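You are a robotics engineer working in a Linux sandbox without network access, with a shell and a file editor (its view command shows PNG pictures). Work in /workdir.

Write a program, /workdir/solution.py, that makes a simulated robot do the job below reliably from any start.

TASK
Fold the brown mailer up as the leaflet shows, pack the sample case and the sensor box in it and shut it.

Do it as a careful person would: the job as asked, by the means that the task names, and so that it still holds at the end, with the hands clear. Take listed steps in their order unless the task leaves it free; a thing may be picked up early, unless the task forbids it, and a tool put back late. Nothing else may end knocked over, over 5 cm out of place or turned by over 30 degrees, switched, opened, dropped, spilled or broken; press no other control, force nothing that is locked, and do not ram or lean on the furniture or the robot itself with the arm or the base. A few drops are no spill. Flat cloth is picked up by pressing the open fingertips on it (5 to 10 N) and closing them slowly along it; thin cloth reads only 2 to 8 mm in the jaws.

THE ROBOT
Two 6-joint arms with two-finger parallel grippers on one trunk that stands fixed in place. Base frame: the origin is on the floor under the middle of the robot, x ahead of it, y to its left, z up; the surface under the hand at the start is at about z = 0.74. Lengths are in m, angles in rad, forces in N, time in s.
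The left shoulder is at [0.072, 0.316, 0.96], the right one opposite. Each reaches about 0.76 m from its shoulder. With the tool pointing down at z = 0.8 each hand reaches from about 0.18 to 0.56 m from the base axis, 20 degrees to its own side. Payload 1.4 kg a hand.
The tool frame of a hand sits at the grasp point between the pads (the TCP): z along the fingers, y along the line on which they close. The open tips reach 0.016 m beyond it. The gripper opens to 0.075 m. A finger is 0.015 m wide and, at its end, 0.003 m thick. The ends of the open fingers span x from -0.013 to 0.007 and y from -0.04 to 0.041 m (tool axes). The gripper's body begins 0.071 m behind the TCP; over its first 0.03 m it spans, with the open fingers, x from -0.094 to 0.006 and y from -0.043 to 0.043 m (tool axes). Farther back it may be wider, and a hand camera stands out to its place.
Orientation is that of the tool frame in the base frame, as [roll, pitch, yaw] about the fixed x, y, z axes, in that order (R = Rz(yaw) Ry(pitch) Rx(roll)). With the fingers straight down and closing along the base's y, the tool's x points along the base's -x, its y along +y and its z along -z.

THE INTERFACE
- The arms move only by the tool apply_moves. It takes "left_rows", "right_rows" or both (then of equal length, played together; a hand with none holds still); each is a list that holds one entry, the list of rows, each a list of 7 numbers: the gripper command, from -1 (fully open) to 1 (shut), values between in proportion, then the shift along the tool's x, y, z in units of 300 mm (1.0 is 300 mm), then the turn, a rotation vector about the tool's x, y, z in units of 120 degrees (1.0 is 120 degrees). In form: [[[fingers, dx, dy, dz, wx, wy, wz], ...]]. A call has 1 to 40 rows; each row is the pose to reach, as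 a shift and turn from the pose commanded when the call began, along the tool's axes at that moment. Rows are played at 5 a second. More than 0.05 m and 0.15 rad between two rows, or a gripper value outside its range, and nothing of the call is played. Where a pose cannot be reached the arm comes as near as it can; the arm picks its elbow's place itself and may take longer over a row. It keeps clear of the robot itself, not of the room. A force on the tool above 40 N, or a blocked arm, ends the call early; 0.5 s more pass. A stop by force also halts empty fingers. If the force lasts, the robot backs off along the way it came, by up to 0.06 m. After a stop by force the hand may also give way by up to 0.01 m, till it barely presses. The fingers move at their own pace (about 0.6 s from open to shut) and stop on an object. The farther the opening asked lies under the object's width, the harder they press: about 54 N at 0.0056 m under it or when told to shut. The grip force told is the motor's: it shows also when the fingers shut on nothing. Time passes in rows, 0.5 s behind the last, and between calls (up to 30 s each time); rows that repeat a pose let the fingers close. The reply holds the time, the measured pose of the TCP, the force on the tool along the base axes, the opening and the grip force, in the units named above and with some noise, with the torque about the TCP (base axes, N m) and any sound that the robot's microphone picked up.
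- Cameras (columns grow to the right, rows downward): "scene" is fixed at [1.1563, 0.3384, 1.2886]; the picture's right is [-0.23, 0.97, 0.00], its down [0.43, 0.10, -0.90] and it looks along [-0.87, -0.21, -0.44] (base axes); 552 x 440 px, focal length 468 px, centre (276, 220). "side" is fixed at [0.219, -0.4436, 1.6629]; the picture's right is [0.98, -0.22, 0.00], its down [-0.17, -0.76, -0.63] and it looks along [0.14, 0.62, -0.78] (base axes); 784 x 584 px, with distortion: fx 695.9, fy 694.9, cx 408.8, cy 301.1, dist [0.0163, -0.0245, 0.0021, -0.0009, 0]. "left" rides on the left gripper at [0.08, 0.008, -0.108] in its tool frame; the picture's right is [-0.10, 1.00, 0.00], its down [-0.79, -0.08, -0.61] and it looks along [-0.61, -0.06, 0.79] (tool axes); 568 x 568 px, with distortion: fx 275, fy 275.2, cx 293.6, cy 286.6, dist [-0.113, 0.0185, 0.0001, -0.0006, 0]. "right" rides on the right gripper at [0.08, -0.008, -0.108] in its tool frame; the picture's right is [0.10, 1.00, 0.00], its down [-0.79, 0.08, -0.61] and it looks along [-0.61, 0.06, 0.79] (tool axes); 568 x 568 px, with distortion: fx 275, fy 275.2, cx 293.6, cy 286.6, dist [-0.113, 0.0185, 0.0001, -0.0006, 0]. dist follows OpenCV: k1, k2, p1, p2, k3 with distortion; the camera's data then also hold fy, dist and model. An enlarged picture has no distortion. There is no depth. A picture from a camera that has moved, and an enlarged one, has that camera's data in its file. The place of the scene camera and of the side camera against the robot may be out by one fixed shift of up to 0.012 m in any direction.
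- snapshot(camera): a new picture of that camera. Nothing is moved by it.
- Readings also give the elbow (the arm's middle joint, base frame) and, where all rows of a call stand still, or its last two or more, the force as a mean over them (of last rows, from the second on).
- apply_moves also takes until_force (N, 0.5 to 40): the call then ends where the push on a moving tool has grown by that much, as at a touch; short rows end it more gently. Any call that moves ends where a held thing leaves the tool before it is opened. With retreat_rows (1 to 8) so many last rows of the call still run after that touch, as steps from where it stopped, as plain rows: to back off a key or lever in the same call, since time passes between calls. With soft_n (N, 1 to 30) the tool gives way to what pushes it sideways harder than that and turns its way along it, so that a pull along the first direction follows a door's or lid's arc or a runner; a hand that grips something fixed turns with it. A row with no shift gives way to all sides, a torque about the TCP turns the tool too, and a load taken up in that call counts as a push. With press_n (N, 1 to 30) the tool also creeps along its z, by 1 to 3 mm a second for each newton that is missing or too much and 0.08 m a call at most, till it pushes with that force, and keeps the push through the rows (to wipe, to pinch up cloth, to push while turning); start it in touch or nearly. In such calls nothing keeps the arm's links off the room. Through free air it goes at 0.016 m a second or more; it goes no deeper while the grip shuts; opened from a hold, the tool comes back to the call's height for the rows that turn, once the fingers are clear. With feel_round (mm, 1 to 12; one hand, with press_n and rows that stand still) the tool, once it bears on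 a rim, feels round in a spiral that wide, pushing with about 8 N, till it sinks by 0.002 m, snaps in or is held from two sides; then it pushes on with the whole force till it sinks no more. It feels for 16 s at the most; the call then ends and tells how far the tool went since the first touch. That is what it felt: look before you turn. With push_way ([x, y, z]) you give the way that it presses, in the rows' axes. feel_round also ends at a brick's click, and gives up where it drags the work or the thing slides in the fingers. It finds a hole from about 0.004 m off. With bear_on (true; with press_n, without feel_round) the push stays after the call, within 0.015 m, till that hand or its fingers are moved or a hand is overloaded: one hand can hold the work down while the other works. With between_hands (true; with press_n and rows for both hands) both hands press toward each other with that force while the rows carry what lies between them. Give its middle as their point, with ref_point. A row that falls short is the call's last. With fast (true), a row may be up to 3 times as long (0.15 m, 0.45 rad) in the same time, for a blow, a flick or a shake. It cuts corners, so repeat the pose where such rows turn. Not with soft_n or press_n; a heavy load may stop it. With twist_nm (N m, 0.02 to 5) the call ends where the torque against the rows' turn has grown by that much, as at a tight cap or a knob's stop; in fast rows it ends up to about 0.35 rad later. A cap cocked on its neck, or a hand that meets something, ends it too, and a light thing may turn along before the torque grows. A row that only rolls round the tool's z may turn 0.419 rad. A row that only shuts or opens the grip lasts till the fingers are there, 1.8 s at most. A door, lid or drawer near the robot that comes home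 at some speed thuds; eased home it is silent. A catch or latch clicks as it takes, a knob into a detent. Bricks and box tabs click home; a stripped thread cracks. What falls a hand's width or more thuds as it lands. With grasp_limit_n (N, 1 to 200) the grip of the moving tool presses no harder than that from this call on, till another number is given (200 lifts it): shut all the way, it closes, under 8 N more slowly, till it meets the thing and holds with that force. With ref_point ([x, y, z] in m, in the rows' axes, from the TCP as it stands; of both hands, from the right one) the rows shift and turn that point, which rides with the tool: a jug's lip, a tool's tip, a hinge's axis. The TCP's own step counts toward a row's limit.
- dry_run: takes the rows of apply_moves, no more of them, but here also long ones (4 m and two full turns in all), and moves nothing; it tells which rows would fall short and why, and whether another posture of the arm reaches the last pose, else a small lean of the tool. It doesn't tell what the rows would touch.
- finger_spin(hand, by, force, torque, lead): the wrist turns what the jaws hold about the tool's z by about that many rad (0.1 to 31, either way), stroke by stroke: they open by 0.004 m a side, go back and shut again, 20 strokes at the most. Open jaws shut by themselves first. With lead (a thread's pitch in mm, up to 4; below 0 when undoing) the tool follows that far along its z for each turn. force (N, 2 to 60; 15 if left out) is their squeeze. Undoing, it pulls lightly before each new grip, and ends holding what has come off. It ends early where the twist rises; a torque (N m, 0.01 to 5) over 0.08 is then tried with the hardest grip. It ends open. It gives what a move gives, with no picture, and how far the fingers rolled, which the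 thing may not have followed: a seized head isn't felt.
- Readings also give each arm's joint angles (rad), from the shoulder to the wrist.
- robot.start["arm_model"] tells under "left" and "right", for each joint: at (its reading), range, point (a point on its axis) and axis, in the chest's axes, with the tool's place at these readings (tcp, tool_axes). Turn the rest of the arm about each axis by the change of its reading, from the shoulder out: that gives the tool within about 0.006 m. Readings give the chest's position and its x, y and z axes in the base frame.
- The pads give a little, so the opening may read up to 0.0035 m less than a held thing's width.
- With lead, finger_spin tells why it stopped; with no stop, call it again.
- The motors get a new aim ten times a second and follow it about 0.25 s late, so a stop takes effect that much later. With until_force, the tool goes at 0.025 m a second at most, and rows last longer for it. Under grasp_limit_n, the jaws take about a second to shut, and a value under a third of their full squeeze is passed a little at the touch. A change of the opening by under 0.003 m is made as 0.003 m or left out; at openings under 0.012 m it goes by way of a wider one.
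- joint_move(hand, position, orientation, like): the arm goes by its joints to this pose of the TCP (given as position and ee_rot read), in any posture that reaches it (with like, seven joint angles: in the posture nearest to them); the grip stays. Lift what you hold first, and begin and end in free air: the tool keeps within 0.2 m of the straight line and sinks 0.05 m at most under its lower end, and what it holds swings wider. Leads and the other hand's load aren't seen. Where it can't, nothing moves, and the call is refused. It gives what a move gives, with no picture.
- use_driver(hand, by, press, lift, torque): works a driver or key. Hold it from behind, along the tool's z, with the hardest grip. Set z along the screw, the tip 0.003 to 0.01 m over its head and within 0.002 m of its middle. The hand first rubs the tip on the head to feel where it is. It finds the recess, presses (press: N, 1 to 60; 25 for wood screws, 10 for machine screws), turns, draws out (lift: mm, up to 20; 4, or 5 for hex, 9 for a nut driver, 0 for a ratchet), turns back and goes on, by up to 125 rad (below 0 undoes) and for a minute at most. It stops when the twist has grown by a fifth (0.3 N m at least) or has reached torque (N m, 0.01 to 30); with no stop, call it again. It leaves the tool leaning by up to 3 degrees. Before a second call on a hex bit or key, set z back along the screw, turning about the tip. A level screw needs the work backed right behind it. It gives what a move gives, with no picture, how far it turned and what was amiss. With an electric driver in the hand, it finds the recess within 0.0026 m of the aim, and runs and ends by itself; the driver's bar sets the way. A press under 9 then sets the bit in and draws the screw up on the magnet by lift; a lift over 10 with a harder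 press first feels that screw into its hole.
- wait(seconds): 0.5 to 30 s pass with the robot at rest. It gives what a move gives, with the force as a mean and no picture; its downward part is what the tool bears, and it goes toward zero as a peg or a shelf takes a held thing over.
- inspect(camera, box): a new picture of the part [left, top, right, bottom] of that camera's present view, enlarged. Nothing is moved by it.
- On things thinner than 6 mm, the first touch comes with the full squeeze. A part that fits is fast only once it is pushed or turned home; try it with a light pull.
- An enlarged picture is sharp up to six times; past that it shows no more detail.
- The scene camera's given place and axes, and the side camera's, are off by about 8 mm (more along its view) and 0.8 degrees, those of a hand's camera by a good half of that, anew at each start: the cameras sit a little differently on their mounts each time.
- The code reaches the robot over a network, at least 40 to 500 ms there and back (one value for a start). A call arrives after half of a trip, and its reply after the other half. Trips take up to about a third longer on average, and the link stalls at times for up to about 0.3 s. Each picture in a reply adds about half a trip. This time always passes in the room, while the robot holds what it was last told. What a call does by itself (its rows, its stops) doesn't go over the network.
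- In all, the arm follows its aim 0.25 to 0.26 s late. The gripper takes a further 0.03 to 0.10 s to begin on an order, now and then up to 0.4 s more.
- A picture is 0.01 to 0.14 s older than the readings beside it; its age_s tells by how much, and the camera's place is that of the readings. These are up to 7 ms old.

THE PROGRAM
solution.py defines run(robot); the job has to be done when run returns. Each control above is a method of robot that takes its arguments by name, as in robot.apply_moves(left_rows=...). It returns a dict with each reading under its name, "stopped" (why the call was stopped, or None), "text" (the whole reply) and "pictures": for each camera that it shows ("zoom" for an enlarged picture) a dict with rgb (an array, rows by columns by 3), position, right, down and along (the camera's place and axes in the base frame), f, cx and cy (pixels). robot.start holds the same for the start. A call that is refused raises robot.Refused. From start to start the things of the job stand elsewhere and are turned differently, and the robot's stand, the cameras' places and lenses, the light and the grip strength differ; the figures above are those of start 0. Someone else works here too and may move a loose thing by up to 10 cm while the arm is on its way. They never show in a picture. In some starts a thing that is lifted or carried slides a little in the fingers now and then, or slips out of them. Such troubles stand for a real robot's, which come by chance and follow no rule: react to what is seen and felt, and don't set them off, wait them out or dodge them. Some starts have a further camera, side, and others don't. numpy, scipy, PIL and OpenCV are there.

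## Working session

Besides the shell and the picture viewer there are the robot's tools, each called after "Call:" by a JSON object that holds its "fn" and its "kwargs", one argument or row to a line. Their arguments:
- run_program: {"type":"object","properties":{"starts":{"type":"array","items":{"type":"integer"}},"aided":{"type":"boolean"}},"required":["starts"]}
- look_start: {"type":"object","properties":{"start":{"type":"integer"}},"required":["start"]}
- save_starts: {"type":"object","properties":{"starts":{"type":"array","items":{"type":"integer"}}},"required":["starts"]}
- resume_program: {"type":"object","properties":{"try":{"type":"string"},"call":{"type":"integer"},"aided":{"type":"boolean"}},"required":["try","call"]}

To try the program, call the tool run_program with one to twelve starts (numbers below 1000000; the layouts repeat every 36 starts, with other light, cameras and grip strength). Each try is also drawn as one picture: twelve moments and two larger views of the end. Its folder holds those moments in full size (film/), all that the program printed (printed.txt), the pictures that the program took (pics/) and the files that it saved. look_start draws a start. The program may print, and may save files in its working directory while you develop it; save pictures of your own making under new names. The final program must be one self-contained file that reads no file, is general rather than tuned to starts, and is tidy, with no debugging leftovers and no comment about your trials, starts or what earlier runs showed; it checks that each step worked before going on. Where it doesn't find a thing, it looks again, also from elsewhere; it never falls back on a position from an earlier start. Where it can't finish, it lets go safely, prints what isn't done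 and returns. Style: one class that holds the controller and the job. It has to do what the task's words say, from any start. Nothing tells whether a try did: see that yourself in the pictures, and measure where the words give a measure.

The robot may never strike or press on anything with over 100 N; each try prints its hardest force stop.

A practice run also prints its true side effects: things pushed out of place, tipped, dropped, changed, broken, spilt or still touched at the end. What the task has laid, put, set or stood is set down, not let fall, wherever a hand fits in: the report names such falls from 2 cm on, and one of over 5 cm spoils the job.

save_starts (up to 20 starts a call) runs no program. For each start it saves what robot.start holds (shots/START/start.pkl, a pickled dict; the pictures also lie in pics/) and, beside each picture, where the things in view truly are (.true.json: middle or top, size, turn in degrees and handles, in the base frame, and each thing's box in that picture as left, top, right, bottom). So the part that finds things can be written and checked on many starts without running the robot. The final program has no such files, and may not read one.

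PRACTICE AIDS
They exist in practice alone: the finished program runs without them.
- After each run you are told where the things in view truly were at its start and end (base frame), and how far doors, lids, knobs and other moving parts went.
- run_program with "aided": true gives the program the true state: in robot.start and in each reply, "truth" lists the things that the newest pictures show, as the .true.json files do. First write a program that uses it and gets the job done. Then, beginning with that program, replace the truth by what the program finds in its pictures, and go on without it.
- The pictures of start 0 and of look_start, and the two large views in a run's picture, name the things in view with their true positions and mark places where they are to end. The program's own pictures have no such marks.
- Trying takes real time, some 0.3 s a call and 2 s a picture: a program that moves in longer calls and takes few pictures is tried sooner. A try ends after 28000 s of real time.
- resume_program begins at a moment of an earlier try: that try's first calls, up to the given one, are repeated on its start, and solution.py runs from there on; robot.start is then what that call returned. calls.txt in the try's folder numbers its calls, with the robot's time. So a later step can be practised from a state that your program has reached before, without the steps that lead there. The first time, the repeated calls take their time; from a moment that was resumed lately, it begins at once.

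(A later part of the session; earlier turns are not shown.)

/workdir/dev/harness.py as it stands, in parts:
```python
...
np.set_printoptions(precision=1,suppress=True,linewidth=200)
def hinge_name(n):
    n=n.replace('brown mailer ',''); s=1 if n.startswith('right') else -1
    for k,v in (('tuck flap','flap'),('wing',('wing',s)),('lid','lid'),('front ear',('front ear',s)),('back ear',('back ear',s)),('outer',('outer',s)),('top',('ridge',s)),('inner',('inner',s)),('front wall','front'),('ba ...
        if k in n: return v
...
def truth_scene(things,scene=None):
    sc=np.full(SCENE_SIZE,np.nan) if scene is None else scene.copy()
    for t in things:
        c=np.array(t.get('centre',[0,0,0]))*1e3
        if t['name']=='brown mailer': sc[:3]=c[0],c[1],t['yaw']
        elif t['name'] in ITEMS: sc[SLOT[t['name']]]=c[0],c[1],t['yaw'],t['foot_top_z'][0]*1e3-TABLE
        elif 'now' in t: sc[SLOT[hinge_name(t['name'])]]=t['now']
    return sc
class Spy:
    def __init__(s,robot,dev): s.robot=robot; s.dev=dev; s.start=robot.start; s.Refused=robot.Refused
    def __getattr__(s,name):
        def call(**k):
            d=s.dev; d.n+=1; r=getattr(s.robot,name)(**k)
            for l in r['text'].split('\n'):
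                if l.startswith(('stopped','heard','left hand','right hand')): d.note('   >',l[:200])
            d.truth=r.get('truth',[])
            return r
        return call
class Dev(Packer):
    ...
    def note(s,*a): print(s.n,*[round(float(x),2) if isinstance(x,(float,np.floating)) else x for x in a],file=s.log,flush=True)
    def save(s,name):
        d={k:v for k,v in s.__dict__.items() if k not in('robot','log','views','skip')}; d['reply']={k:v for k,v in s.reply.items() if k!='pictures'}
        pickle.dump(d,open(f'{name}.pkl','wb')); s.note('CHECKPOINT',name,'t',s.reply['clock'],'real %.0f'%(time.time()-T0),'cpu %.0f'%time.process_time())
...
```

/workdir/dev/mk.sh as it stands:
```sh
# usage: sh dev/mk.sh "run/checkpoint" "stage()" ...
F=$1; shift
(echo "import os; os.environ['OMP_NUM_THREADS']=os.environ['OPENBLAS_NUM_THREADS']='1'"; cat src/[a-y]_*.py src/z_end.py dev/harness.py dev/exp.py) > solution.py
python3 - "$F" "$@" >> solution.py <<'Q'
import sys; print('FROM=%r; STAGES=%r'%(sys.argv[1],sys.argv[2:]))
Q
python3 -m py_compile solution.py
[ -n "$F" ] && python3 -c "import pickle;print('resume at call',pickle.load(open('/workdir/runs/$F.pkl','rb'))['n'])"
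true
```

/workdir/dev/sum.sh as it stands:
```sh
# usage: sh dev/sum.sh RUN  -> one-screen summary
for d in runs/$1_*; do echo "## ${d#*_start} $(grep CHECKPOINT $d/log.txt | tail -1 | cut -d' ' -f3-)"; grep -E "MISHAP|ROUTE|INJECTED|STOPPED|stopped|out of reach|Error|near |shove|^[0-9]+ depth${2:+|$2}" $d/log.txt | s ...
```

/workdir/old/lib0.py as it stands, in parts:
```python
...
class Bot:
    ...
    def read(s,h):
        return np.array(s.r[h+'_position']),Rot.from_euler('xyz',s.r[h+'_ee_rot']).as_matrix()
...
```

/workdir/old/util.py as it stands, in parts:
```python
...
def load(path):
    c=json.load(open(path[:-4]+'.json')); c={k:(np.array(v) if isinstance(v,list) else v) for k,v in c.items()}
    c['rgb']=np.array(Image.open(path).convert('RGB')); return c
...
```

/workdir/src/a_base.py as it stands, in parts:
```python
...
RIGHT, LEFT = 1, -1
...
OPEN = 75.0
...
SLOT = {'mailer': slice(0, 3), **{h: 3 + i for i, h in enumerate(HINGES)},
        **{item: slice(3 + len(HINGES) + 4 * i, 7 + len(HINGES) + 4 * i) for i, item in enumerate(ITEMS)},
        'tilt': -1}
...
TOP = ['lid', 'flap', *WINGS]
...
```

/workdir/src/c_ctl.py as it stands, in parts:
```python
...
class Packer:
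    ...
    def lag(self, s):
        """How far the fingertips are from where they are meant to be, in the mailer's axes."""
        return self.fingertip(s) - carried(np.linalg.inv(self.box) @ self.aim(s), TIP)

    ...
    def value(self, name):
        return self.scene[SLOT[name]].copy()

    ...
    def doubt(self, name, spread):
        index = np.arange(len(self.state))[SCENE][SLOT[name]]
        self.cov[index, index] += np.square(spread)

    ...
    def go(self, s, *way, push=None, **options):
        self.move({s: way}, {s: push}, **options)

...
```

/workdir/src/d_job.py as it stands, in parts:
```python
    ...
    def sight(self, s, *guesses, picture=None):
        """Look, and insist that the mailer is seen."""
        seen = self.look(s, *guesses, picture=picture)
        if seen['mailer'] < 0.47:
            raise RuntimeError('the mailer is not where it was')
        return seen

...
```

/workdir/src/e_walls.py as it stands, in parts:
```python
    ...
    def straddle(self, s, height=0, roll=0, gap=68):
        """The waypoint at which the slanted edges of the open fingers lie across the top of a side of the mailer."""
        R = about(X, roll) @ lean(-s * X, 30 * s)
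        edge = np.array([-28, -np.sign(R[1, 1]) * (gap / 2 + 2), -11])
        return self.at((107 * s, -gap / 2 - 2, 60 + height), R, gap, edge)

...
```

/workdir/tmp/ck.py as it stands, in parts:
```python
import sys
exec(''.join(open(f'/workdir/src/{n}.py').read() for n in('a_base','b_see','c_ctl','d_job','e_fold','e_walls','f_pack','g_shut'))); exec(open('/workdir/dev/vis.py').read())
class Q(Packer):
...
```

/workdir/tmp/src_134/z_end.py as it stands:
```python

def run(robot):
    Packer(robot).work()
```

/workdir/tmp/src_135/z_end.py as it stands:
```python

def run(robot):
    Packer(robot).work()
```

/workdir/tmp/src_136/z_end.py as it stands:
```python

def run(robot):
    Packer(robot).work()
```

```bash
cd /workdir && cat src/c_ctl.py
```

```text
# ---------------------------------------------------------------- the robot at work

FLAWS = {RIGHT: slice(0, 34), LEFT: slice(34, 68)}
SCENE = slice(68, 68 + SCENE_SIZE)
TOWARD_ROBOT = -Y
NO_PUSH = np.zeros(3)
MOST_TORQUE, MOST_GIVE = 11.0, 138.0
NUDGED, SHOVED = np.array([4, 4, 1.5]), np.array([20, 20, 5])


class Packer:
    """Drives the two arms, tracks the mailer through the hand cameras and does the job."""

    def __init__(self, robot):
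        self.robot, self.reply = robot, robot.start
        self.state = np.r_[FLAW_MEAN, FLAW_MEAN, np.zeros(SCENE_SIZE)]
        self.cov = np.diag(np.r_[FLAW_SPREAD, FLAW_SPREAD, np.full(SCENE_SIZE, 0.01)] ** 2)
        self.sent = {s: self.read_pose(s) for s in SIDES}
        self.mount = {s: np.linalg.inv(self.sent[s]) @ mounted(self.reply['pictures'][NAME[s]]) for s in SIDES}
        self.motors = {s: self.read_joints(s) for s in SIDES}
        self.gap = {s: self.read_gap(s) for s in SIDES}
        self.heading = {s: np.zeros(6) for s in SIDES}
        self.push = {s: NO_PUSH for s in SIDES}
        self.trim = {s: np.zeros(3) for s in SIDES}
        self.adrift, self.locked, self.grey, self.heard, self.lid_down = set(), set(), {}, '', False
        self.load, self.caution = None, 4
        for item in ITEMS:
            self.forget(item)
        for s in SIDES:
            # Whatever its flaws, an arm reads true to a few mm in the middle of its range.
            q = inverse(s, pose(lean(-X), (420, -275 * s, 150)))
            self.learn(s, lambda flaws: actual(s, flaws, q, np.zeros(6), NO_PUSH)[:3, 3],
                       (419, -274 * s, 150), (2, 2, 1.5))

    # ------------------------------------------------------------ readings and what is believed

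    def read_pose(self, s):
        roll, pitch, yaw = self.reply[NAME[s] + '_ee_rot']
        return pose(spin(yaw * Z) @ spin(pitch * Y) @ spin(roll * X),
                    1000 * np.array(self.reply[NAME[s] + '_position']) - TABLE * Z)

    def read_joints(self, s):
        return np.delete(self.reply[NAME[s] + '_joint angles'], 2)

    def read_gap(self, s):
        return np.clip(1000 * self.reply[NAME[s] + '_finger_gap'], 0, OPEN)

    def stance(self, s):
        """An arm's joint readings, the way that they last went, and the hand's push."""
        q = self.read_joints(s)
        return q, np.tanh((inverse(s, self.sent[s]) - q) / 0.004), self.push[s]

    def tool(self, s):
        """Where the tool is."""
        return actual(s, self.state[FLAWS[s]], *self.stance(s))

    def aim(self, s):
        """Where the tool is meant to be."""
        return pose(p=-self.trim[s]) @ actual(s, self.state[FLAWS[s]], self.motors[s], self.heading[s], self.push[s])

    def joints(self, s):
        """The joint angles that the arm is truly meant to have."""
        return inverse(s, self.aim(s))

    def fingertip(self, s):
        """Where the point between the fingertips is, in the mailer's frame."""
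        return carried(np.linalg.inv(self.box) @ self.tool(s), TIP)

    def lag(self, s):
        """How far the fingertips are from where they are meant to be, in the mailer's axes."""
        return self.fingertip(s) - carried(np.linalg.inv(self.box) @ self.aim(s), TIP)

    def camera(self, picture, flaws=None):
        """Where the camera was when it took a picture."""
        s = picture['hand']
        flaws = self.state[FLAWS[s]] if flaws is None else flaws
        return actual(s, flaws, *picture['stance']) @ stepped(self.mount[s], flaws[28:])

    @property
    def scene(self):
        return self.state[SCENE]

    @property
    def box(self):
        return planar(*self.scene[:3])

    def value(self, name):
        return self.scene[SLOT[name]].copy()

    def believe(self, name, value, spread):
        """Start afresh on a hinge angle or a thing's place."""
        index = np.atleast_1d(np.arange(len(self.state))[SCENE][SLOT[name]])
        self.cov[index] = self.cov[:, index] = 0
        self.state[index], self.cov[index, index] = value, np.square(spread)

    def doubt(self, name, spread):
        index = np.arange(len(self.state))[SCENE][SLOT[name]]
        self.cov[index, index] += np.square(spread)

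    def expect(self, angles, spread=7):
        for name, angle in angles.items():
            self.believe(name, angle, spread)

    def forget(self, item):
        self.believe(item, (-2000, 0, 0, -2000), 0.01)

    # ------------------------------------------------------------ moving

    def readings(self, s, T, heading=np.zeros(6), push=NO_PUSH):
        """The joint readings at which the tool truly has pose T."""
        asked = T
        for _ in range(2):
            q = inverse(s, asked)
            asked = forward(s, q)[0] @ np.linalg.inv(actual(s, self.state[FLAWS[s]], q, heading, push)) @ T
        return inverse(s, asked)

    def bearable(self, s, T, push):
        """As much of a push as the motors may give at a tool pose, and the pose that they must aim at for it."""
        q = inverse(s, T)
        _, points, axes = forward(s, q)
        torque = torques(points, axes, T[:3, 3], push)
        give = np.linalg.norm(np.cross(axes, T[:3, 3] - points).T @ (torque / STIFFNESS))
        share = 1 / max(1, abs(torque).max() / MOST_TORQUE, give / MOST_GIVE)
        return share * push, forward(s, q + share * torque / STIFFNESS)[0]

    def spare(self, ways):
        """Least room that the hands have at their waypoints: to the joints' limits, the robot and each other.

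        It is reckoned both for the arms as they truly stand and as the robot, which guards itself, reads them.
        """
        least = np.inf
        for posture, caution in ((inverse, 0), (self.readings, self.caution)):
            arms = {s: [] for s in SIDES}
            for s, way in ways.items():
                for T, gap in way:
                    q = posture(s, T)
                    arms[s].append(balls(s, q, gap))
                    least = min(least, 300 * leeway(q), from_body(s, arms[s][-1]) - caution)
                    if least < 0:
                        return least
            least = min([least, *itertools.starmap(from_arm, itertools.product(*arms.values()))])
        return least

    def room(self, s, T, gap):
        """Least room between an arm at a tool pose and the rest of the robot, as it stands and as it reads."""
        rooms = []
        for q, other in ((inverse(s, T), self.joints(-s)), (self.readings(s, T), self.motors[-s])):
            arm = balls(s, q, gap)
            rooms += from_body(s, arm), from_arm(arm, balls(-s, other, self.gap[-s]))
        return min(rooms)

    def reachable(self, s, T, gap, slack=12):
        return self.spare({s: [(T, gap)]}) > slack and self.room(s, T, gap) > 14

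    def choose(self, variants, ways, enough=24):
        """The first variant whose waypoints have room enough, else the roomiest, else None."""
        best, most = None, 6
        for variant in variants:
            spare = self.spare(ways(variant))
            if spare > most:
                best, most = variant, spare
            if most > enough:
                break
        self.note('choose',most) if most<15 and best is not None and self.tell else 0
        return best

    def clearance(self, s, way, panels):
        """Least room between an arm at some waypoints and some panels."""
        poses, index = placed(self.scene), [BODIES.index(name) for name in panels]
        return min(from_things(balls(s, inverse(s, T), gap), poses)[index].min() for T, gap in way)

    def headroom(self, s, T, gap):
        """Least room between an arm at a tool pose and anything known."""
        arm = balls(s, inverse(s, T), gap)
        return min(self.room(s, T, gap), (arm[:, 2] - arm[:, 3]).min(), from_things(arm, placed(self.scene)).min())

    def move(self, ways, push=None, step=20, turn=5, hold=1, late=False, again=True, **options):
        """Lead the hands through their waypoints (tool pose, gap), `step` mm and `turn` degrees a row at most.

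        The joints are soft, so each row is sent ahead of its pose by the joints' friction and by
        what makes the hand push with the force (N, in the mailer's axes) given for it. The push builds
        up at once, or else late on the way. A stop makes both hands go slack; if it came when they were
        there already, and not from a knock, they push again, more gently.
        """
        count, here = max(map(len, ways.values())), {s: self.aim(s) for s in ways}
        paths = {s: [] for s in ways}
        for k in range(count):
            goals = {s: way[min(k, len(way) - 1)] for s, way in ways.items()}
            legs = {s: between(here[s], goals[s][0]) for s in ways}
            n = int(max(max(np.linalg.norm(d[:3]) / step, np.degrees(np.linalg.norm(d[3:])) / turn)
                        for d in legs.values())) + 1
            for s, (T, gap) in goals.items():
                paths[s] += [(stepped(here[s], legs[s] * j / n), gap) for j in range(1, n + 1)]
                here[s] = T
        rows = {s: [] for s in ways}
        for s, path in paths.items():
            before = self.push[s]
            after = self.box[:3, :3] @ push[s] if push and push.get(s) is not None else before
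            after, _ = self.bearable(s, path[-1][0], after)
            for k, (T, gap) in enumerate(path + path[-1:] * hold):
                share = ((k + 1) / len(path)) ** 3 if late else (k + 1) / min(3, len(path) + hold)
                self.push[s] = before + (after - before) * min(1, share)
                T = forward(s, limited(inverse(s, pose(p=self.trim[s]) @ T)))[0]
                q = limited(self.readings(s, T, self.heading[s], self.push[s]))
                self.heading[s] = np.clip(self.heading[s] + (q - self.motors[s]) / 0.004, -1, 1)
                self.motors[s] = q
                nominal, points, axes = forward(s, q)
                q = q + self.heading[s] * FRICTION + torques(points, axes, nominal[:3, 3], self.push[s]) / STIFFNESS
                rows[s].append((forward(s, limited(q, 0.008))[0], gap))
        try:
            self.play(rows, options)
        except RuntimeError as mishap:
            ends = {s: ways.get(s, [self.by(s)])[-1:] for s in SIDES}
            gentler = {s: 0.85 * self.push[s] @ self.box[:3, :3] for s in SIDES}
            harmless = 'blocked' in str(mishap) or any(np.linalg.norm(self.push[s]) > 20 for s in ways)
            there = all(np.linalg.norm(self.lag(s)) < 18 for s in SIDES) and not self.adrift
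            self.note('STOPPED',harmless,there,*[self.lag(s) for s in SIDES])
            self.motors, self.push = {s: self.read_joints(s) for s in SIDES}, dict.fromkeys(SIDES, NO_PUSH)
            if not (again and harmless and there):
                raise
            self.move(ends, gentler, hold=4, again=False)

    def slack(self, s):
        """Whether a hand that was sent far beyond what it presses on has stopped pressing."""
        return (np.linalg.norm(self.push[s]) > 17 and np.linalg.norm(self.reply[NAME[s] + '_force']) < 10
                and np.linalg.norm(between(self.sent[s], self.read_pose(s))[:3]) > 60)

    def play(self, rows, options):
        """Send poses as rows, split as the robot asks.

        A call ends where the fingers come off something, or where the hand that only holds the work down is
        overloaded. That makes both hands go slack; they then go on, the overloaded one more gently.
        """
        rows, still = {s: list(way) for s, way in rows.items()}, set(SIDES) - set(rows)
        while rows[min(rows)]:
            here, batch, done = dict(self.sent), {s: [] for s in rows}, []
            for k in range(len(rows[min(rows)])):
                legs = {s: between(here[s], way[k][0]) for s, way in rows.items()}
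                n = int(max(max(np.linalg.norm(d[:3]) / 48, np.linalg.norm(d[3:]) / 0.145) for d in legs.values())) + 1
                if len(done) + n > 40:
                    break
                done += [k] * (n - 1) + [k + 1]
                for s, way in rows.items():
                    for j in range(1, n + 1):
                        d = between(self.sent[s], stepped(here[s], legs[s] * j / n))
                        batch[s].append(np.r_[1 - 2 * way[k][1] / OPEN, d[:3] / 300, d[3:] / np.radians(120)].tolist())
                    here[s] = way[k][0]
            self.reply = self.robot.apply_moves(**{NAME[s] + '_rows': [batch[s]] for s in rows}, **options)
            text, stopped = self.reply['text'], self.reply['stopped']
            self.heard += ''.join(re.findall('heard:.*', text))
            self.caution = min(self.caution + 4 * ('would meet the robot' in text), 16)
            row = re.search(r'stopped in row (\d+)', text)
            played = max(1, done[min(int(row[1]), len(done)) - 1]) if stopped and row else done[-1]
            for s, way in rows.items():
                self.sent[s], self.gap[s] = here[s], way[played - 1][1]
                del way[:min(played, len(way) - 1) if stopped else played]
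                if f'{NAME[s]} hand out of reach' in text:
                    self.adrift.add(s)
            options = {}
            if not stopped and any(map(self.slack, SIDES)):
                stopped, self.adrift = 'it gave way', set(SIDES)
            if stopped:
                wanted, self.sent = self.sent, {s: self.read_pose(s) for s in SIDES}
                overloaded = [s for s in still if f'({NAME[s]} hand)' in stopped and np.linalg.norm(self.push[s]) > 16]
                if not overloaded and 'left the tool' not in text:
                    raise RuntimeError('a hand met something: ' + stopped)
                for s in overloaded:
                    self.note('EASED',NAME[s])
                    self.push[s], rows[s] = 0.8 * self.push[s], []
                    wanted[s] = stepped(self.sent[s], 0.8 * between(self.sent[s], wanted[s]))
                rows = {s: rows.get(s) or [(wanted[s], self.gap[s])] * len(rows[-s]) for s in SIDES}

    def go(self, s, *way, push=None, **options):
        self.move({s: way}, {s: push}, **options)

    def at(self, point, R, gap, tip=TIP):
        """The waypoint that has the tool's point `tip` at a point of the mailer's frame, with the tool's axes R."""
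        return self.box @ pose(R, np.asarray(point, float) - R @ tip), gap

    def pinching(self, panel, angles, point, way, camera, gap=0, back=0):
        """The waypoint with the fingertips either side of a point of a panel, the fingers along `way` in its plane."""
        T = folded(panel, angles)
        R = T[:3, :3] @ frame((*way, 0), (*camera, 0))
        return self.at(carried(T, (*point, CARD / 2)) - back * R[:, 2], R, gap)

    def shifted(self, waypoint, shift, back=0):
        """A waypoint shifted in the mailer's axes, and drawn back along the fingers."""
        return pose(p=self.box[:3, :3] @ shift) @ waypoint[0] @ pose(p=-back * Z), waypoint[1]

    def by(self, s, shift=(0, 0, 0), gap=None, back=0):
        return self.shifted((self.aim(s), self.gap[s] if gap is None else gap), shift, back)

    def settle(self, s, axes=(1, 1, 1), most=8):
        """Make up for what friction has left of the way to the present waypoint."""
        for _ in range(3):
            lag, waypoint = self.lag(s) * axes, self.by(s)
            if np.linalg.norm(lag) > 1.3:
                self.trim[s] = np.clip(self.trim[s] - self.box[:3, :3] @ lag, -most, most)
                self.go(s, waypoint, hold=2)

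    def press(self, s, push, hold=3):
        self.go(s, self.by(s), push=push, hold=hold)

    def grip(self, s, gap, hold=3, push=None, **options):
        self.go(s, self.by(s, gap=gap), push=push, hold=hold, **options)

    def route(self, s, goal, gap):
        """Waypoints along the roomiest short way to a pose, and the room that it lacks."""
        def room(T, early):
            return min(self.headroom(s, T, width) for width in {gap, self.gap[s] if early else gap})

        def lack(T, early):
            return min(18, *[least + np.linalg.norm(T[:3, 3] - p) / 6 for p, least in ends]) - room(T, early)

        def moved(T, up, off=0):
            T = pose(p=up * Z + off * unit(T[:3, 3] - carried(self.box, (0, 100, 40)))) @ T
            return T if leeway(limited(inverse(s, T))) > 0 else rest

        start, rest, tried = self.aim(s), self.rest(s)[0], []
        ends = [(T[:3, 3], room(T, T is start) - 2) for T in (start, goal)]
        detours = [[moved(start, *shift), moved(goal, *shift)] for shift in ((60, 0), (10, 45), (130, 0))]
        for vias in ([], [moved(start, 50)], [moved(goal, 50)], *detours,
                     [rest], [moved(start, 70), rest, moved(goal, 70)]):
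            stops = [limited(inverse(s, T), 0.03) for T in (start, *vias, goal)]
            path = [(forward(s, q)[0], gap) for a, b in zip(stops[:-1], stops[1:])
                    for q in np.linspace(a, b, int(abs((b - a) * [15, 15, 15, 11, 11, 9]).max()) + 2)[1:]]
            tried.append((path, max(0, *[lack(T, k < 4) for k, (T, _) in enumerate(path)])))
            if not tried[-1][1]:
                break
        self.note('VIA',NAME[s],[round(t[1]) for t in tried]) if len(tried)>5 else 0
        return min(tried, key=lambda entry: entry[1])

    def travel(self, s, waypoint, *then, step=45, **options):
        """Go through free air to a waypoint, and straight on through any further ones."""
        self.trim[s] = np.zeros(3)
        self.go(s, *self.route(s, *waypoint)[0][:-1], waypoint, *then, push=NO_PUSH, step=step, turn=8, **options)
        if s in self.adrift or np.linalg.norm(self.lag(s)) > 18:
            self.aim_anew(s)

    def aim_anew(self, s):
        """After a pose that it could not reach, tell the robot outright where the hand belongs."""
        R, p = self.sent[s][:3, :3], self.sent[s][:3, 3]
        angles = np.arctan2(R[2, 1], R[2, 2]), -np.arcsin(R[2, 0]), np.arctan2(R[1, 0], R[0, 0])
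        try:
            self.reply = self.robot.joint_move(hand=NAME[s], position=((p + TABLE * Z) / 1000).tolist(),
                                               orientation=list(map(float, angles)))
            self.adrift.discard(s)
        except self.robot.Refused:
            self.sent[s] = self.read_pose(s)

    def approach(self, goals):
        """Take both hands through free air to their waypoints, one after the other."""
        def room(s):
            return self.room(s, *goals[s])

        first = max(SIDES, key=room)
        if room(first) < 20:
            self.retire(-first)
        for s in (first, -first):
            self.travel(s, goals[s])

    def viewpoint(self, s, eye, target, roll=0, gap=OPEN):
        """The waypoint at which the hand's camera is at `eye` and has `target` in the free part of its picture."""
        sight = np.subtract(target, eye)
        R = frame(sight, about(Z, roll) @ ((SHOULDER[s] - eye) * [1, 1, 0])) @ about(Y, 12)
        return pose(R, eye - R @ self.mount[s][:3, 3]), gap

    def rest(self, s, gap=OPEN):
        return self.viewpoint(s, np.array([290, -330 * s, 330]), (390, -190 * s, 0), gap=gap)

    def retire(self, s):
        self.travel(s, self.rest(s, self.gap[s]))

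    # ------------------------------------------------------------ looking

    def shoot(self, s):
        """A picture from a hand's camera, with the arms masked out."""
        picture = dict(self.robot.snapshot(camera=NAME[s])['pictures'][NAME[s]], hand=s, stance=self.stance(s))
        if s not in self.grey:
            light = picture['rgb'][::3, ::3].reshape(-1, 3) + 40.0
            self.grey[s] = np.median(np.log(light[:, :2] / light[:, 1:]), 0).astype('f4')
        arms = [balls(t, inverse(t, self.tool(t)), self.read_gap(t)) for t in SIDES]
        develop(picture, self.camera(picture), np.vstack([*arms, BEAM_BALLS]), self.grey[s])
        colours(picture, self.camera(picture))
        return picture

    def views(self, pictures):
        return [(picture, self.camera(picture)) for picture in pictures]

    def sensitivity(self, s, measure):
        """How a measure, given as a function of one arm's flaws, changes with the whole state."""
        flaws, slope = self.state[FLAWS[s]], np.zeros((len(measure(self.state[FLAWS[s]])), len(self.state)))
        slope[:, FLAWS[s]] = np.transpose([(measure(flaws + d) - measure(flaws - d)) / (2 * d.sum())
                                           for d in np.diag(FLAW_SPREAD / 10)])
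        return slope

    def learn(self, s, measure, seen, noise):
        """Take up a measure of one arm's flaws, unless it is too far from what was expected."""
        slope, surprise = self.sensitivity(s, measure), seen - measure(self.state[FLAWS[s]])
        spread = slope @ self.cov @ slope.T + np.diag(np.square(noise))
        if surprise @ np.linalg.solve(spread, surprise) > 25:
            return False
        gain = self.cov @ np.linalg.solve(spread, slope).T
        self.state += gain @ surprise
        self.cov -= gain @ spread @ gain.T
        return True

    def uncertainty(self, picture):
        """How a picture's camera and the scene depend on the state, and their covariance."""
        camera = self.camera(picture)
        slope = self.sensitivity(picture['hand'], lambda flaws: between(camera, self.camera(picture, flaws)))
        slope = np.vstack([slope, np.eye(len(self.state))[SCENE]])
        wobble = np.r_[[0.8] * 3, [0.004] * 3, np.zeros(SCENE_SIZE)] * (1 + np.linalg.norm(picture['stance'][2]) / 8)
        return slope, slope @ self.cov @ slope.T + np.diag(wobble ** 2)

    def guessed(self, angles):
        scene = self.scene.copy()
        scene[[SLOT[name] for name in angles]] = list(angles.values())
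        return scene

    def refold(self, pictures, places):
        """Try the mailer at some places, then each loose fold at all its angles, and keep what fits best."""
        def fitted(guess, place=None):
            scene = self.guessed(guess)
            scene[:3] = scene[:3] if place is None else place
            scores, changes, *_ = zip(*[fit(picture, camera, scene, doubt) for picture, camera, doubt in views])
            index = [0, 1, 2, *[SLOT[name] for name in guess]]
            scene[index] += np.mean(changes, 0)[6:][index]
            return sum(scores), scene

        tilts = [{'tilt': angle, 'back': angle} for angle in (15, 25, 35) if 10 < self.value('back') < 55]
        self.expect({name: self.value(name) for name in HINGES if name not in self.locked}, 6)
        self.believe('mailer', self.value('mailer'), SHOVED / 2)
        self.believe('tilt', 0, 2 if tilts else 0.01)
        views = [(picture, self.camera(picture), self.uncertainty(picture)[1]) for picture in pictures]
        self.state[SCENE] = max(itertools.starmap(fitted, itertools.product([{}, *tilts], places)), key=by_score)[1]
        for guesses in 2 * [guesses for guesses in FOLDS if not self.locked & set(guesses[0])]:
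            kept, scene = fitted({name: self.value(name) for name in guesses[0]})
            self.state[SCENE] = max((kept + 3, scene), *map(fitted, guesses), key=by_score)[1]
        if self.value('tilt') < 8:
            self.believe('tilt', 0, 0.01)

    def look(self, s, *guesses, picture=None):
        """Fit the scene to a new picture, starting from each guess at some angles, and take up what it tells.

        Gives for each body the share of its edges found, or None where too little of it was in view.
        """
        def fitted(guess, moved):
            scene, wider = self.guessed(guess), doubt.copy()
            wider[6:9, 6:9] += moved * np.diag(np.square(SHOVED))
            score, *result = fit(picture, camera, scene, wider)
            return score - moved * (4 + 0.1 * abs(score)), guess, moved, scene, wider, *result

        picture = picture or self.shoot(s)
        loose = [name for name in HINGES if (25 if name[0] in ('ridge', 'inner') else 10) < self.value(name) < 82]
        for name in loose:
            self.doubt(name, 4)
        camera, (slope, doubt) = self.camera(picture), self.uncertainty(picture)
        best = max(itertools.starmap(fitted, itertools.product(guesses or [{}], (False, True))), key=by_score)
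        for name in loose:
            part = np.array([name in lineage(body) for body in BODIES])
            if best[-2][part].sum() > 8 and best[-2][part] @ best[-1][part] < 0.45 * best[-2][part].sum():
                score, guess, moved, scene, *_ = best
                others = [fitted({**guess, name: scene[SLOT[name]] + turn}, moved) for turn in (-28, -14, 14, 28)]
                best = max([best, *[other for other in others if other[0] > score + 4
                                    and other[-2][part] @ other[-1][part] > 0.6 * max(other[-2][part].sum(), 8)]],
                           key=by_score)
        _, _, moved, scene, doubt, change, left, shown, quality = best
        found = shown @ quality / max(shown.sum(), 1)
        if found > 0.44:
            self.doubt('mailer', moved * SHOVED)
            gain = self.cov @ np.linalg.solve(doubt, slope).T
            self.state[SCENE] = scene
            self.state += gain @ change
            self.cov -= gain @ (doubt - left) @ gain.T
            self.cov = (self.cov + self.cov.T) / 2
        seen = {name: share if amount > 6 and found > 0.44 else None
                for name, amount, share in zip(BODIES, shown, quality)}
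        seen['mailer'] = shown[:len(PANELS)] @ quality[:len(PANELS)] / max(shown[:len(PANELS)].sum(), 25)
        return seen

    def find_fingertips(self, s, pictures):
        """Learn how the camera sits on the hand, if each open fingertip shows at the same spot in two pictures."""
        def expected(flaws):
            return pixels(pictures[0], stepped(self.mount[s], flaws[28:]), tips).ravel()

        tips, found = np.array([[6, finger * (self.read_gap(s) / 2 + 1.2), 15.7] for finger in SIDES]), []
        for uv in expected(self.state[FLAWS[s]]).reshape(2, 2):
            sights = [seen for picture in pictures if (seen := apex(picture, uv)) is not None]
            found += [(a + b) / 2 for a, b in itertools.combinations(sights, 2) if np.linalg.norm(a - b) < 1.2][:1]
        return len(found) == 2 and self.learn(s, expected, np.ravel(found), [0.5] * 4)
```

```bash
cd /workdir && cat src/d_job.py && sed -n '/def work/,$p' src/g_shut.py
```

```text
    # ------------------------------------------------------------ finding things

    def attempt(self, what, act, tries=4):
        """Do a step, and after a mishap let go, find the mailer again and repeat it."""
        for tried in range(tries):
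            try:
                if tried:
                    self.let_go()
                    self.find_mailer()
                return act()
            except RuntimeError as mishap:
                self.mishap(mishap)
                if tried == tries - 1:
                    raise
                print(f'Trying again to {what}: {mishap}.')

    def let_go(self):
        """Set down what is carried, open the fingers a little, draw both hands back and take them out of the way."""
        if self.load:
            self.lift(95)
            self.park()
        for s in SIDES:
            if self.headroom(s, *self.by(s)) < 60:
                self.grip(s, max(self.gap[s], min(self.read_gap(s) + 14, OPEN)), push=NO_PUSH, grasp_limit_n=200)
                self.go(s, self.by(s, (0, 0, 15), back=50))
        for s in sorted(SIDES, key=lambda t: self.route(t, *self.rest(t, self.gap[t]))[1]):
            self.retire(s)

    def overview(self, sides=SIDES, aside=0):
        """Pictures of the whole table."""
        pictures = []
        for s in sides:
            for eye, target, roll in (((330, -400, 380), (470, -500, 0), -40), ((270, -300, 380), (380, -350, 0), 40),
                                      ((330, -200, 380), (470, 100, 0), 40), ((330, -200, 380), (470, -50, 0), -40)):
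                eye, target = np.multiply(eye, (1, s, 1)), np.multiply(target, (1, s, 1))
                self.travel(s, self.viewpoint(s, eye - aside * (X / 2 + Z), target, s * roll))
                pictures.append(self.shoot(s))
            self.retire(s)
        return pictures

    def search(self, thing, pictures, middle, spread):
        table = cv2.morphologyEx(self.table, cv2.MORPH_CLOSE, np.ones((19, 19), 'u1')) if thing in ITEMS else None
        return hunt(self.views(pictures), marks(thing, self.scene), middle, spread, table)

    def sight(self, s, *guesses, picture=None):
        """Look, and insist that the mailer is seen."""
        seen = self.look(s, *guesses, picture=picture)
        if seen['mailer'] < 0.47:
            raise RuntimeError('the mailer is not where it was')
        return seen

    def find_mailer(self):
        """Look the table over, and find where the mailer has got to and how it is folded."""
        for aside, spread in ((0, (160, 160, 60)), (60, (250, 450, 180))):
            pictures, state, cov = self.overview(aside=aside), self.state.copy(), self.cov.copy()
            place, _ = self.search('mailer', pictures, self.value('mailer'), spread)
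            pictures = self.clearest(pictures, planar(*place))[:3]
            self.refold(pictures, [self.value('mailer'), place])
            if np.mean([self.look(picture['hand'], picture=picture)['mailer'] for picture in pictures]) > 0.55:
                return
            self.state, self.cov = state, cov
        raise RuntimeError('cannot find the mailer')

    def clearest(self, pictures, box):
        """Pictures in the order of how much they show of the blank at a pose."""
        outline = carried(box, OUTLINE)
        return sorted(pictures, key=lambda picture: -shade(self.views([picture]), 'card', outline)[1].sum())

    def survey(self):
        """Find the flat blank, the items, and the free part of the table."""
        self.let_go()
        pictures = [picture for s in SIDES for picture in self.find_blank(s)]
        self.table = table_map(self.views(pictures), self.box)
        x, y, _ = TABLE_CELLS.transpose(2, 0, 1)
        self.depth = min(x[(self.table < 8) & (abs(y) < 150) & (x > 600)], default=900) + 4
        self.note('depth',self.depth)
        for item in ITEMS:
            self.find_item(item, pictures)

    def find_blank(self, s):
        """Find the flat blank with a hand whose flaws are not known yet, and learn them roughly."""
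        for aside in (0, 40, 80):
            pictures, state, cov = self.overview([s], aside), self.state.copy(), self.cov.copy()
            place, _ = self.search('blank', pictures, (420, 50, 0), (260, 400, 180))
            self.believe('mailer', place, (30, 30, 5))
            shares = [self.look(s, picture=picture)['mailer'] for picture in self.clearest(pictures, self.box)]
            if min(shares[:2]) > 0.6:
                self.attempt('measure the hands against the blank', lambda: self.calibrate(s))
                return pictures
            self.state, self.cov = state, cov
        raise RuntimeError('cannot find the mailer')

    def calibrate(self, s):
        """Look at the flat blank in varied postures, to learn where the hand and its camera truly are."""
        rng, middle, offers = np.random.default_rng(), carried(self.box, (0, 60, 0)), []
        for _ in range(3000):
            R = lean(np.r_[polar(rng.uniform(0, 360)), 0], rng.uniform(-35, 5), -s * rng.uniform(-10, 40))
            sight = R @ unit(TIP - self.mount[s][:3, 3] + 15 * X)
            T = pose(R, middle - sight * rng.uniform(230, 330) - R @ self.mount[s][:3, 3])
            if self.spare({s: [(T, OPEN)]}) > 24 and self.headroom(s, T, OPEN) > 30:
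                offers.append((T, inverse(s, T)))
            if len(offers) == 50:
                break
        visited, pictures = [self.joints(s)], []
        while len(pictures) < min(8, len(offers)):
            T, q = max(offers, key=lambda offer: np.linalg.norm(offer[1] - visited, axis=1).min())
            self.travel(s, (T, OPEN))
            visited.append(q)
            pictures.append(self.shoot(s))
            self.sight(s, picture=pictures[-1])
            if len(pictures) >= 3 and self.find_fingertips(s, pictures):
                self.note('calibrated',len(pictures))
                return self.retire(s)
        raise RuntimeError('the fingertips did not show')

    def find_item(self, item, pictures=()):
        for aside in (None, 0, 40, 80)[not pictures:]:
            pictures = pictures if aside is None else self.overview(aside=aside)
            place, score = self.search(item, pictures, (480, 50, 0), (350, 680, 180))
            self.note(item,place,score)
            if score > 0.55:
                return self.believe(item, (*place, 0), (6, 6, 6, 0.01))
        raise RuntimeError('cannot find the ' + item)

    # ------------------------------------------------------------ handling the items

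    def grasps(self, item):
        """Ways to take an item across its width, as hand and tool pose in the item's frame, the upright first."""
        ways = grid(SIDES, SIDES, (0, 12, -12, 24, -24, 36, -36), (0, 6, -6), (0, 15, -15, 30, -30))
        for s, flip, along, across, offset in sorted(ways, key=lambda w: abs(w[2:]) @ (1, 3, 0.7)):
            R = lean(flip * X, along, across)
            low = (ITEMS[item][1] / 2 + 10) * abs(R[2, 1]) + 6 * abs(R[2, 0])
            yield int(s), pose(R, np.array([offset, 0, max(5, 2 + low)]) - R @ TIP)

    def grasp(self, item, upright=False):
        """The best grasp within reach for an item where it lies, or None."""
        place = planar(*self.value(item))
        for s, hold in self.grasps(item):
            if upright and hold[2, 2] > -0.999:
                return None
            if all(self.reachable(s, pose(p=z * Z) @ place @ hold, OPEN, 18) for z in (0, 45)):
                return s, hold
        return None

    def still_there(self, s, item):
        """Look at an item from close by; if it has been moved, find it again."""
        before = self.value(item)
        self.doubt(item, (5, 5, 4, 0))
        if (self.look(s)[item] or 0) > 0.6:
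            return np.linalg.norm(self.value(item) - before) < 12
        place, score = self.search(item, [self.shoot(s)], before[:3], (130, 130, 180))
        self.note(item,'near',place,score)
        self.believe(item, (*place, 0), (6, 6, 6, 0.01)) if score > 0.55 else self.find_item(item)
        return False

    def rake(self, item):
        """Draw an item that lies too far off nearer, with the shut fingertips pressed on its top."""
        def room(pull):
            corners = footprint(item, pose(p=pull) @ planar(*place))
            return min(20, from_things(np.c_[corners, np.zeros((6, 2))], placed(self.scene))[:len(PANELS)].min())

        def raking(tilt, roll):
            R = lean(about(Z, roll) @ home, *tilt * home[:2])
            return [(pose(R, top + shift - R @ TIP), 0) for shift in (40 * Z, 0, pull)]

        place = self.value(item)
        top = np.r_[place[:2], ITEMS[item][2] + 4]
        s = min(SIDES, key=lambda t: np.linalg.norm(SHOULDER[t] - top))
        home = unit((SHOULDER[s] - top) * (1, 1, 0))
        pull = max((100 * about(Z, turn) @ home for turn in (0, 20, -20, 40, -40)), key=room)
        ways = itertools.starmap(raking, itertools.product((25, 35, 45, 55, 65), (90, -90)))
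        way = self.choose(ways, lambda way: {s: way})
        if way is None:
            raise RuntimeError(f'the {item} is out of reach')
        self.travel(s, way[0])
        if self.still_there(s, item):
            shift = pose(p=(self.value(item) - place)[:3] * (1, 1, 0))
            self.bear_down(s, (shift @ way[1][0], 0), 4)
            self.go(s, (shift @ way[2][0], 0), step=7)
            self.rep(s,'raked')
            self.ease_off(s)
            self.believe(item, self.value(item) + np.r_[pull, 0], (10, 10, 10, 0.01))
            self.still_there(s, item)

    def pick(self, item, upright=False):
        """Grasp an item; the load is then the hand, the item and the tool's pose in the item's frame."""
        for _ in range(6):
            way = self.grasp(item, upright) or self.grasp(item)
            if way is None:
                self.rake(item)
                continue
            s, hold = way
            if self.headroom(-s, *self.by(-s)) < 60:
                self.retire(-s)
            self.travel(s, (pose(p=45 * Z) @ planar(*self.value(item)) @ hold, OPEN))
            if self.still_there(s, item) and self.reachable(s, planar(*self.value(item)) @ hold, OPEN, 9):
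                T = planar(*self.value(item)) @ hold
                self.go(s, (pose(p=28 * Z) @ T, OPEN), (T, OPEN), step=7, hold=2)
                self.grip(s, 0, hold=6, grasp_limit_n=12)
                self.rep(s,'grasp')
                if self.holds(s, item):
                    self.load = s, item, hold
                    return self.forget(item)
                self.grip(s, OPEN, grasp_limit_n=200)
                self.go(s, self.by(s, (0, 0, 45)))
        raise RuntimeError('cannot grasp the ' + item)

    def holds(self, s, item):
        return abs(self.read_gap(s) - ITEMS[item][1]) < 6

    def carry(self, *way, **options):
        s, item, _ = self.load
        self.go(s, *[(T, 0) for T in way], **options)
        if not self.holds(s, item):
            self.unload(OPEN)
            self.go(s, self.by(s, (0, 0, 60)))
            self.retire(s)
            self.find_item(item)
            raise RuntimeError(f'the {item} slipped out')

    def lift(self, height):
        """Bring the load straight up or down to a height above the table."""
        s, _, hold = self.load
        self.carry(pose(p=(height - (self.aim(s) @ np.linalg.inv(hold))[2, 3]) * Z) @ self.aim(s), step=10)

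    def unload(self, gap):
        self.grip(self.load[0], gap, hold=4, push=NO_PUSH, grasp_limit_n=200)
        self.load = None

    def slide_plan(self, goal):
        """Poses of the blank on its way to a goal; a long turn is made where the table has most room."""
        now = self.value('mailer')
        turn = wrapped(goal[2] - now[2])
        start, end = (carried(planar(*place), PIVOT)[:2] for place in (now, goal))
        stops = [np.r_[start, now[2]], np.r_[end, now[2] + turn]]
        if abs(turn) > 35:
            middle = min(end[0], self.depth - 295), end[1]
            first = min(np.linalg.norm(middle - start) / 5, abs(turn) - 30) * np.sign(turn)
            stops[1:1] = np.r_[middle, now[2] + first], np.r_[middle, now[2] + turn - 25 * np.sign(turn)]
        path = [stops[0], *[p for a, b in zip(stops[:-1], stops[1:])
                            for p in np.linspace(a, b, int(abs((b - a) / (25, 25, 7)).max()) + 2)[1:]]]
        return [planar(*place) @ pose(p=-PIVOT) for place in path]

    def spare_place(self, item):
        """A function that tells how far a place for an item is from the mailer's way and from the table's edge."""
        outline = np.vstack([OUTLINE, grid((-200, 200), (-95, 95), [0])])
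        swept = np.vstack([carried(T, outline)[:, :2] for T in self.slide_plan((self.flat_x, 0, -90))]
                          + [grid(range(260, 500, 20), (-265, 265))])

        def spare(place):
            corners = footprint(item, planar(*place))
            return np.linalg.norm(swept[:, None] - corners, axis=2).min(), sample(self.table, table_cell(corners)).min()

        return spare

    def swing(self, s, start, end):
        """Tool poses from one to another, turning the way that the wrist allows, without a dip."""
        way = [forward(s, q)[0] for q in np.linspace(inverse(s, start), inverse(s, end), 7)]
        return [pose(T[:3, :3], p) for T, p in zip(way, np.linspace(start[:3, 3], end[:3, 3], 7))]

    def park(self):
        """Set the lifted load down out of the mailer's way, where it can be taken with an upright hand."""
        s, item, hold = self.load
        here = self.aim(s)
        up = pose(p=(here @ np.linalg.inv(hold))[2, 3] * Z)
        places = grid(range(240, 600, 20), -s * np.arange(240, 560, 15), range(0, 360, 30))
        room = np.array([*map(self.spare_place(item), places)])
        far = np.linalg.norm(places[:, :2] - SHOULDER[s][:2], axis=1)
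        merit = np.minimum(np.minimum(room[:, 0], 3 * room[:, 1] - 30), 65) - np.maximum(far - 420, 0) / 2
        turned = abs(wrapped(places[:, 2] - flat(here @ np.linalg.inv(hold))[2]))
        merit -= np.linalg.norm(places[:, :2] - here[:2, 3], axis=1) / 40 + turned / 30
        for place in places[np.argsort(-merit)]:
            T = planar(*place) @ hold
            if self.reachable(s, T, 50) and all(self.reachable(s, P, 50) for P in self.swing(s, here, up @ T)[2::2]):
                break
        self.note('park',place)
        self.carry(*self.swing(s, here, up @ T))
        self.carry(pose(p=-Z) @ T, step=5)
        self.unload(OPEN)
        self.believe(item, (*place, 0), (6, 6, 6, 0.01))
        self.go(s, self.by(s, (0, 0, 60)))
        if (self.look(s)[item] or 0) < 0.5:
            self.find_item(item)
        self.retire(s)

    def clear_away(self):
        for least, item in itertools.product((35, 15), ITEMS):
            if self.spare_place(item)(self.value(item))[0] < least or not self.grasp(item, upright=True):
                self.pick(item)
                self.lift(30)
                self.park()

    @property
    def flat_x(self):
        """How far from the robot the flat blank is worked on: its lid must stay short of what stands behind."""
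        return max(np.clip(self.depth - 332, 325, 390), self.depth - 440)

    @property
    def standoff(self):
        """How much farther off the mailer must lie because the right hand reads nearer to the robot than it is."""
        T = pose(lean(-Y, -25, -15), (280, -80, 35))
        true, read = (from_body(RIGHT, balls(RIGHT, posture(RIGHT, T), OPEN)) for posture in (inverse, self.readings))
        return np.clip(true - read + self.caution - 12, 0, 30)

    @property
    def wall_x(self):
        """How far from the robot the front wall is raised."""
        return max(390 + self.standoff, self.flat_x)

    @property
    def tray_x(self):
        """How far from the robot the side walls are rolled: the floor must lie wholly on the table."""
        return max(365 + self.standoff, self.depth - 464)

    @property
    def lid_x(self):
        """How far from the robot the lid is shut."""
        return 410 + self.standoff


    def work(self):
        steps = [('find the things', self.survey, 1), ('clear the things out of the way', self.clear_away, 4),
                 ('crease the blank', self.crease_blank, 6), ('fold the mailer up', self.fold_tray, 4),
                 ('pack the things', self.pack, 5), ('shut the lid', self.shut, 4)]
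        try:
            while steps:
                self.attempt(*steps[0])
                del steps[0]
            print('The mailer is folded, packed and shut.')
        except (RuntimeError, self.robot.Refused) as mishap:
            print(f'Stopped: {mishap}. Still to do:', ', '.join(what for what, *_ in steps) + '.')
            with contextlib.suppress(RuntimeError, self.robot.Refused):
                self.let_go()
```

```bash
cd /workdir && python3 - <<'E'
from PIL import Image
import glob,pickle,cv2,numpy as np
def lk(run,n):
    d=pickle.load(open(f'runs/{run}/looks/{n:04d}.pkl','rb')); return Image.fromarray(cv2.imdecode(d['jpg'],1))
a=Image.open('runs/136_start1068/pics/288_right.png').convert('RGB').resize((760,760))
b=lk('137_start1068',247).resize((760,760))
S=Image.new('RGB',(1520,760)); S.paste(a,(0,0)); S.paste(b,(760,0)); S.save('tmp/a.png')
E
ls runs/136_start1068/film; ls runs/136_start1068/pics | grep -E "^28[0-9]"; cat runs/136_start1068/pics/288_right.json | head -c 900
```

```text
00_0s.png
01_32s.png
02_77s.png
03_111s.png
04_146s.png
05_185s.png
06_249s.png
07_310s.png
08_384s.png
09_482s.png
10_659s.png
11_798s.png
288_right.json
288_right.png
{"position": [0.2373, -0.1596, 0.9741], "right": [-0.1365, 0.9783, 0.1559], "down": [0.5269, -0.0615, 0.8478], "along": [0.8389, 0.1979, -0.507], "f": 275.0, "cx": 293.6, "cy": 286.6, "fy": 275.2, "dist": [-0.113, 0.0185, 0.0001, -0.0006, 0], "model": "radial", "age_s": 0.031}
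```

View /workdir/tmp/a.png

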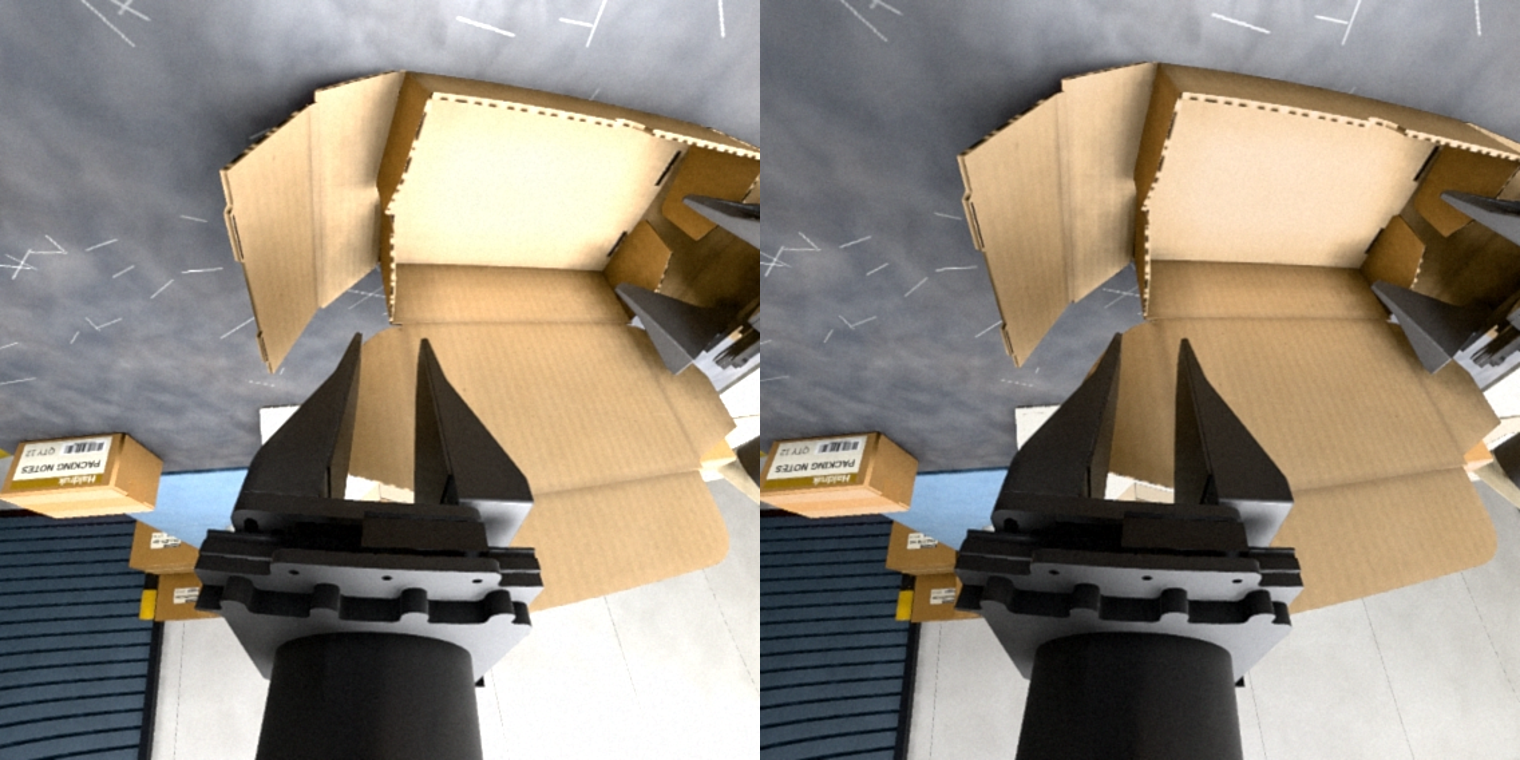

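```bash
cd /workdir && cat > tmp/st_walls.py <<'E'
import glob,re,pickle,sys,numpy as np
exec(''.join(open(f'/workdir/src/{n}.py').read() for n in('a_base',)))
src=open('dev/harness.py').read(); exec(src[src.index('def hinge_name'):src.index('class Spy')])
rows=[]
for d in sorted(glob.glob('runs/1[1-3][0-9]_start*')):
    for f in glob.glob(d+'/stand_walls*.pkl'):
        c=pickle.load(open(f,'rb')); sc=c['state'][68:]; tr=truth_scene(c.get('truth',[]))
        n=c['n']; log=open(d+'/log.txt').read().split('\n')
        after=[l for l in log if l[:1].isdigit() and l.split()[0].isdigit() and n<=int(l.split()[0])<=n+30]
        clicks=sum(l.count('click') for l in after[:60] if 'heard' in l); mis=[l[:60] for l in after if 'MISHAP' in l]
        rows.append((sc[SLOT['front']],tr[SLOT['front']],sc[SLOT['back']],tr[SLOT['back']],d[5:],clicks,mis))
rows.sort(key=lambda r:r[0])
print(len(rows)); a=np.array([r[:4] for r in rows])
print(np.nanpercentile(a,[0,5,25,50,75,95,100],axis=0).round(1))
for r in rows[:22]: print(np.round(r[:4],1),*r[4:])
E
python3 tmp/st_walls.py; grep -l "walls do not stand" runs/1[0-3][0-9]_*/log.txt runs/[89][0-9]_*/log.txt 2>/dev/null
```

```text
96
[[83.5 83.3 86.9 85.6]
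 [85.3 85.3 88.2 87.1]
 [86.9 86.7 89.3 88.5]
 [87.9 87.7 89.8 89.2]
 [89.1 88.6 90.3 90. ]
 [90.1 89.8 90.9 90.8]
 [92.2 91.8 91.2 91.4]]
[83.5 83.3 90.2 90. ] 128_start132 2 []
[83.8 83.8 90.5 90.9] 131_start125 2 []
[84.  84.1 89.9 90. ] 119_start58 2 []
[84.9 84.8 89.6 89.4] 113_start49 2 []
[85.2 85.3 90.4 90.2] 121_start47 2 []
[85.4 85.3 90.4 90.4] 120_start38 2 []
[85.4 85.3 90.6 90.4] 119_start45 2 []
[85.5 85.3 89.2 89.1] 135_start157 2 []
[85.7 85.9 89.3 88.4] 134_start145 2 []
[85.7 85.5 91.  90.9] 121_start48 2 []
[85.7 85.9 90.2 89.8] 137_start1068 2 []
[85.8 85.9 91.  91. ] 127_start121 2 []
[86.1 86.  90.2 90. ] 134_start169 2 []
[86.2 85.9 90.  89.8] 113_start37 2 []
[86.2 85.9 89.8 90. ] 122_start64 2 []
[86.2 86.  91.2 91.4] 121_start50 0 []
[86.2 86.3 88.8 88.7] 119_start104 0 ['415 MISHAP a hand met something: stopped in row 6 (right han']
[86.4 86.5 90.6 90.7] 127_start113 2 []
[86.7 86.4 90.5 90.8] 121_start52 2 []
[86.7 86.4 89.5 89.3] 134_start148 2 []
[86.8 86.4 89.3 89.2] 121_start55 2 []
[86.8 86.7 89.3 88.8] 128_start130 2 []
```

```bash
cd /workdir && cat > dev/exp.py <<'E'
def _rolls(s,*rolls):
    for r in rolls:
        s.go(LEFT,s.straddle(LEFT,0,r,OPEN),turn=2.3,hold=3)
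        for p in TOP: s.doubt(p,3)
        s.doubt('front',3); s.doubt('back',3)
        s.sight(RIGHT); tr=truth_scene(s.truth); s.note('ROLL',r,'front',s.value('front'),tr[SLOT['front']],'back',s.value('back'),tr[SLOT['back']],s.lag(LEFT))
Dev.rolls=_rolls
E
sh dev/mk.sh "137_start1068/stand_walls247" "rolls(4,8,12,6,0,-5,-10,-14)" "latch(RIGHT)"
```

```text
resume at call 247
```

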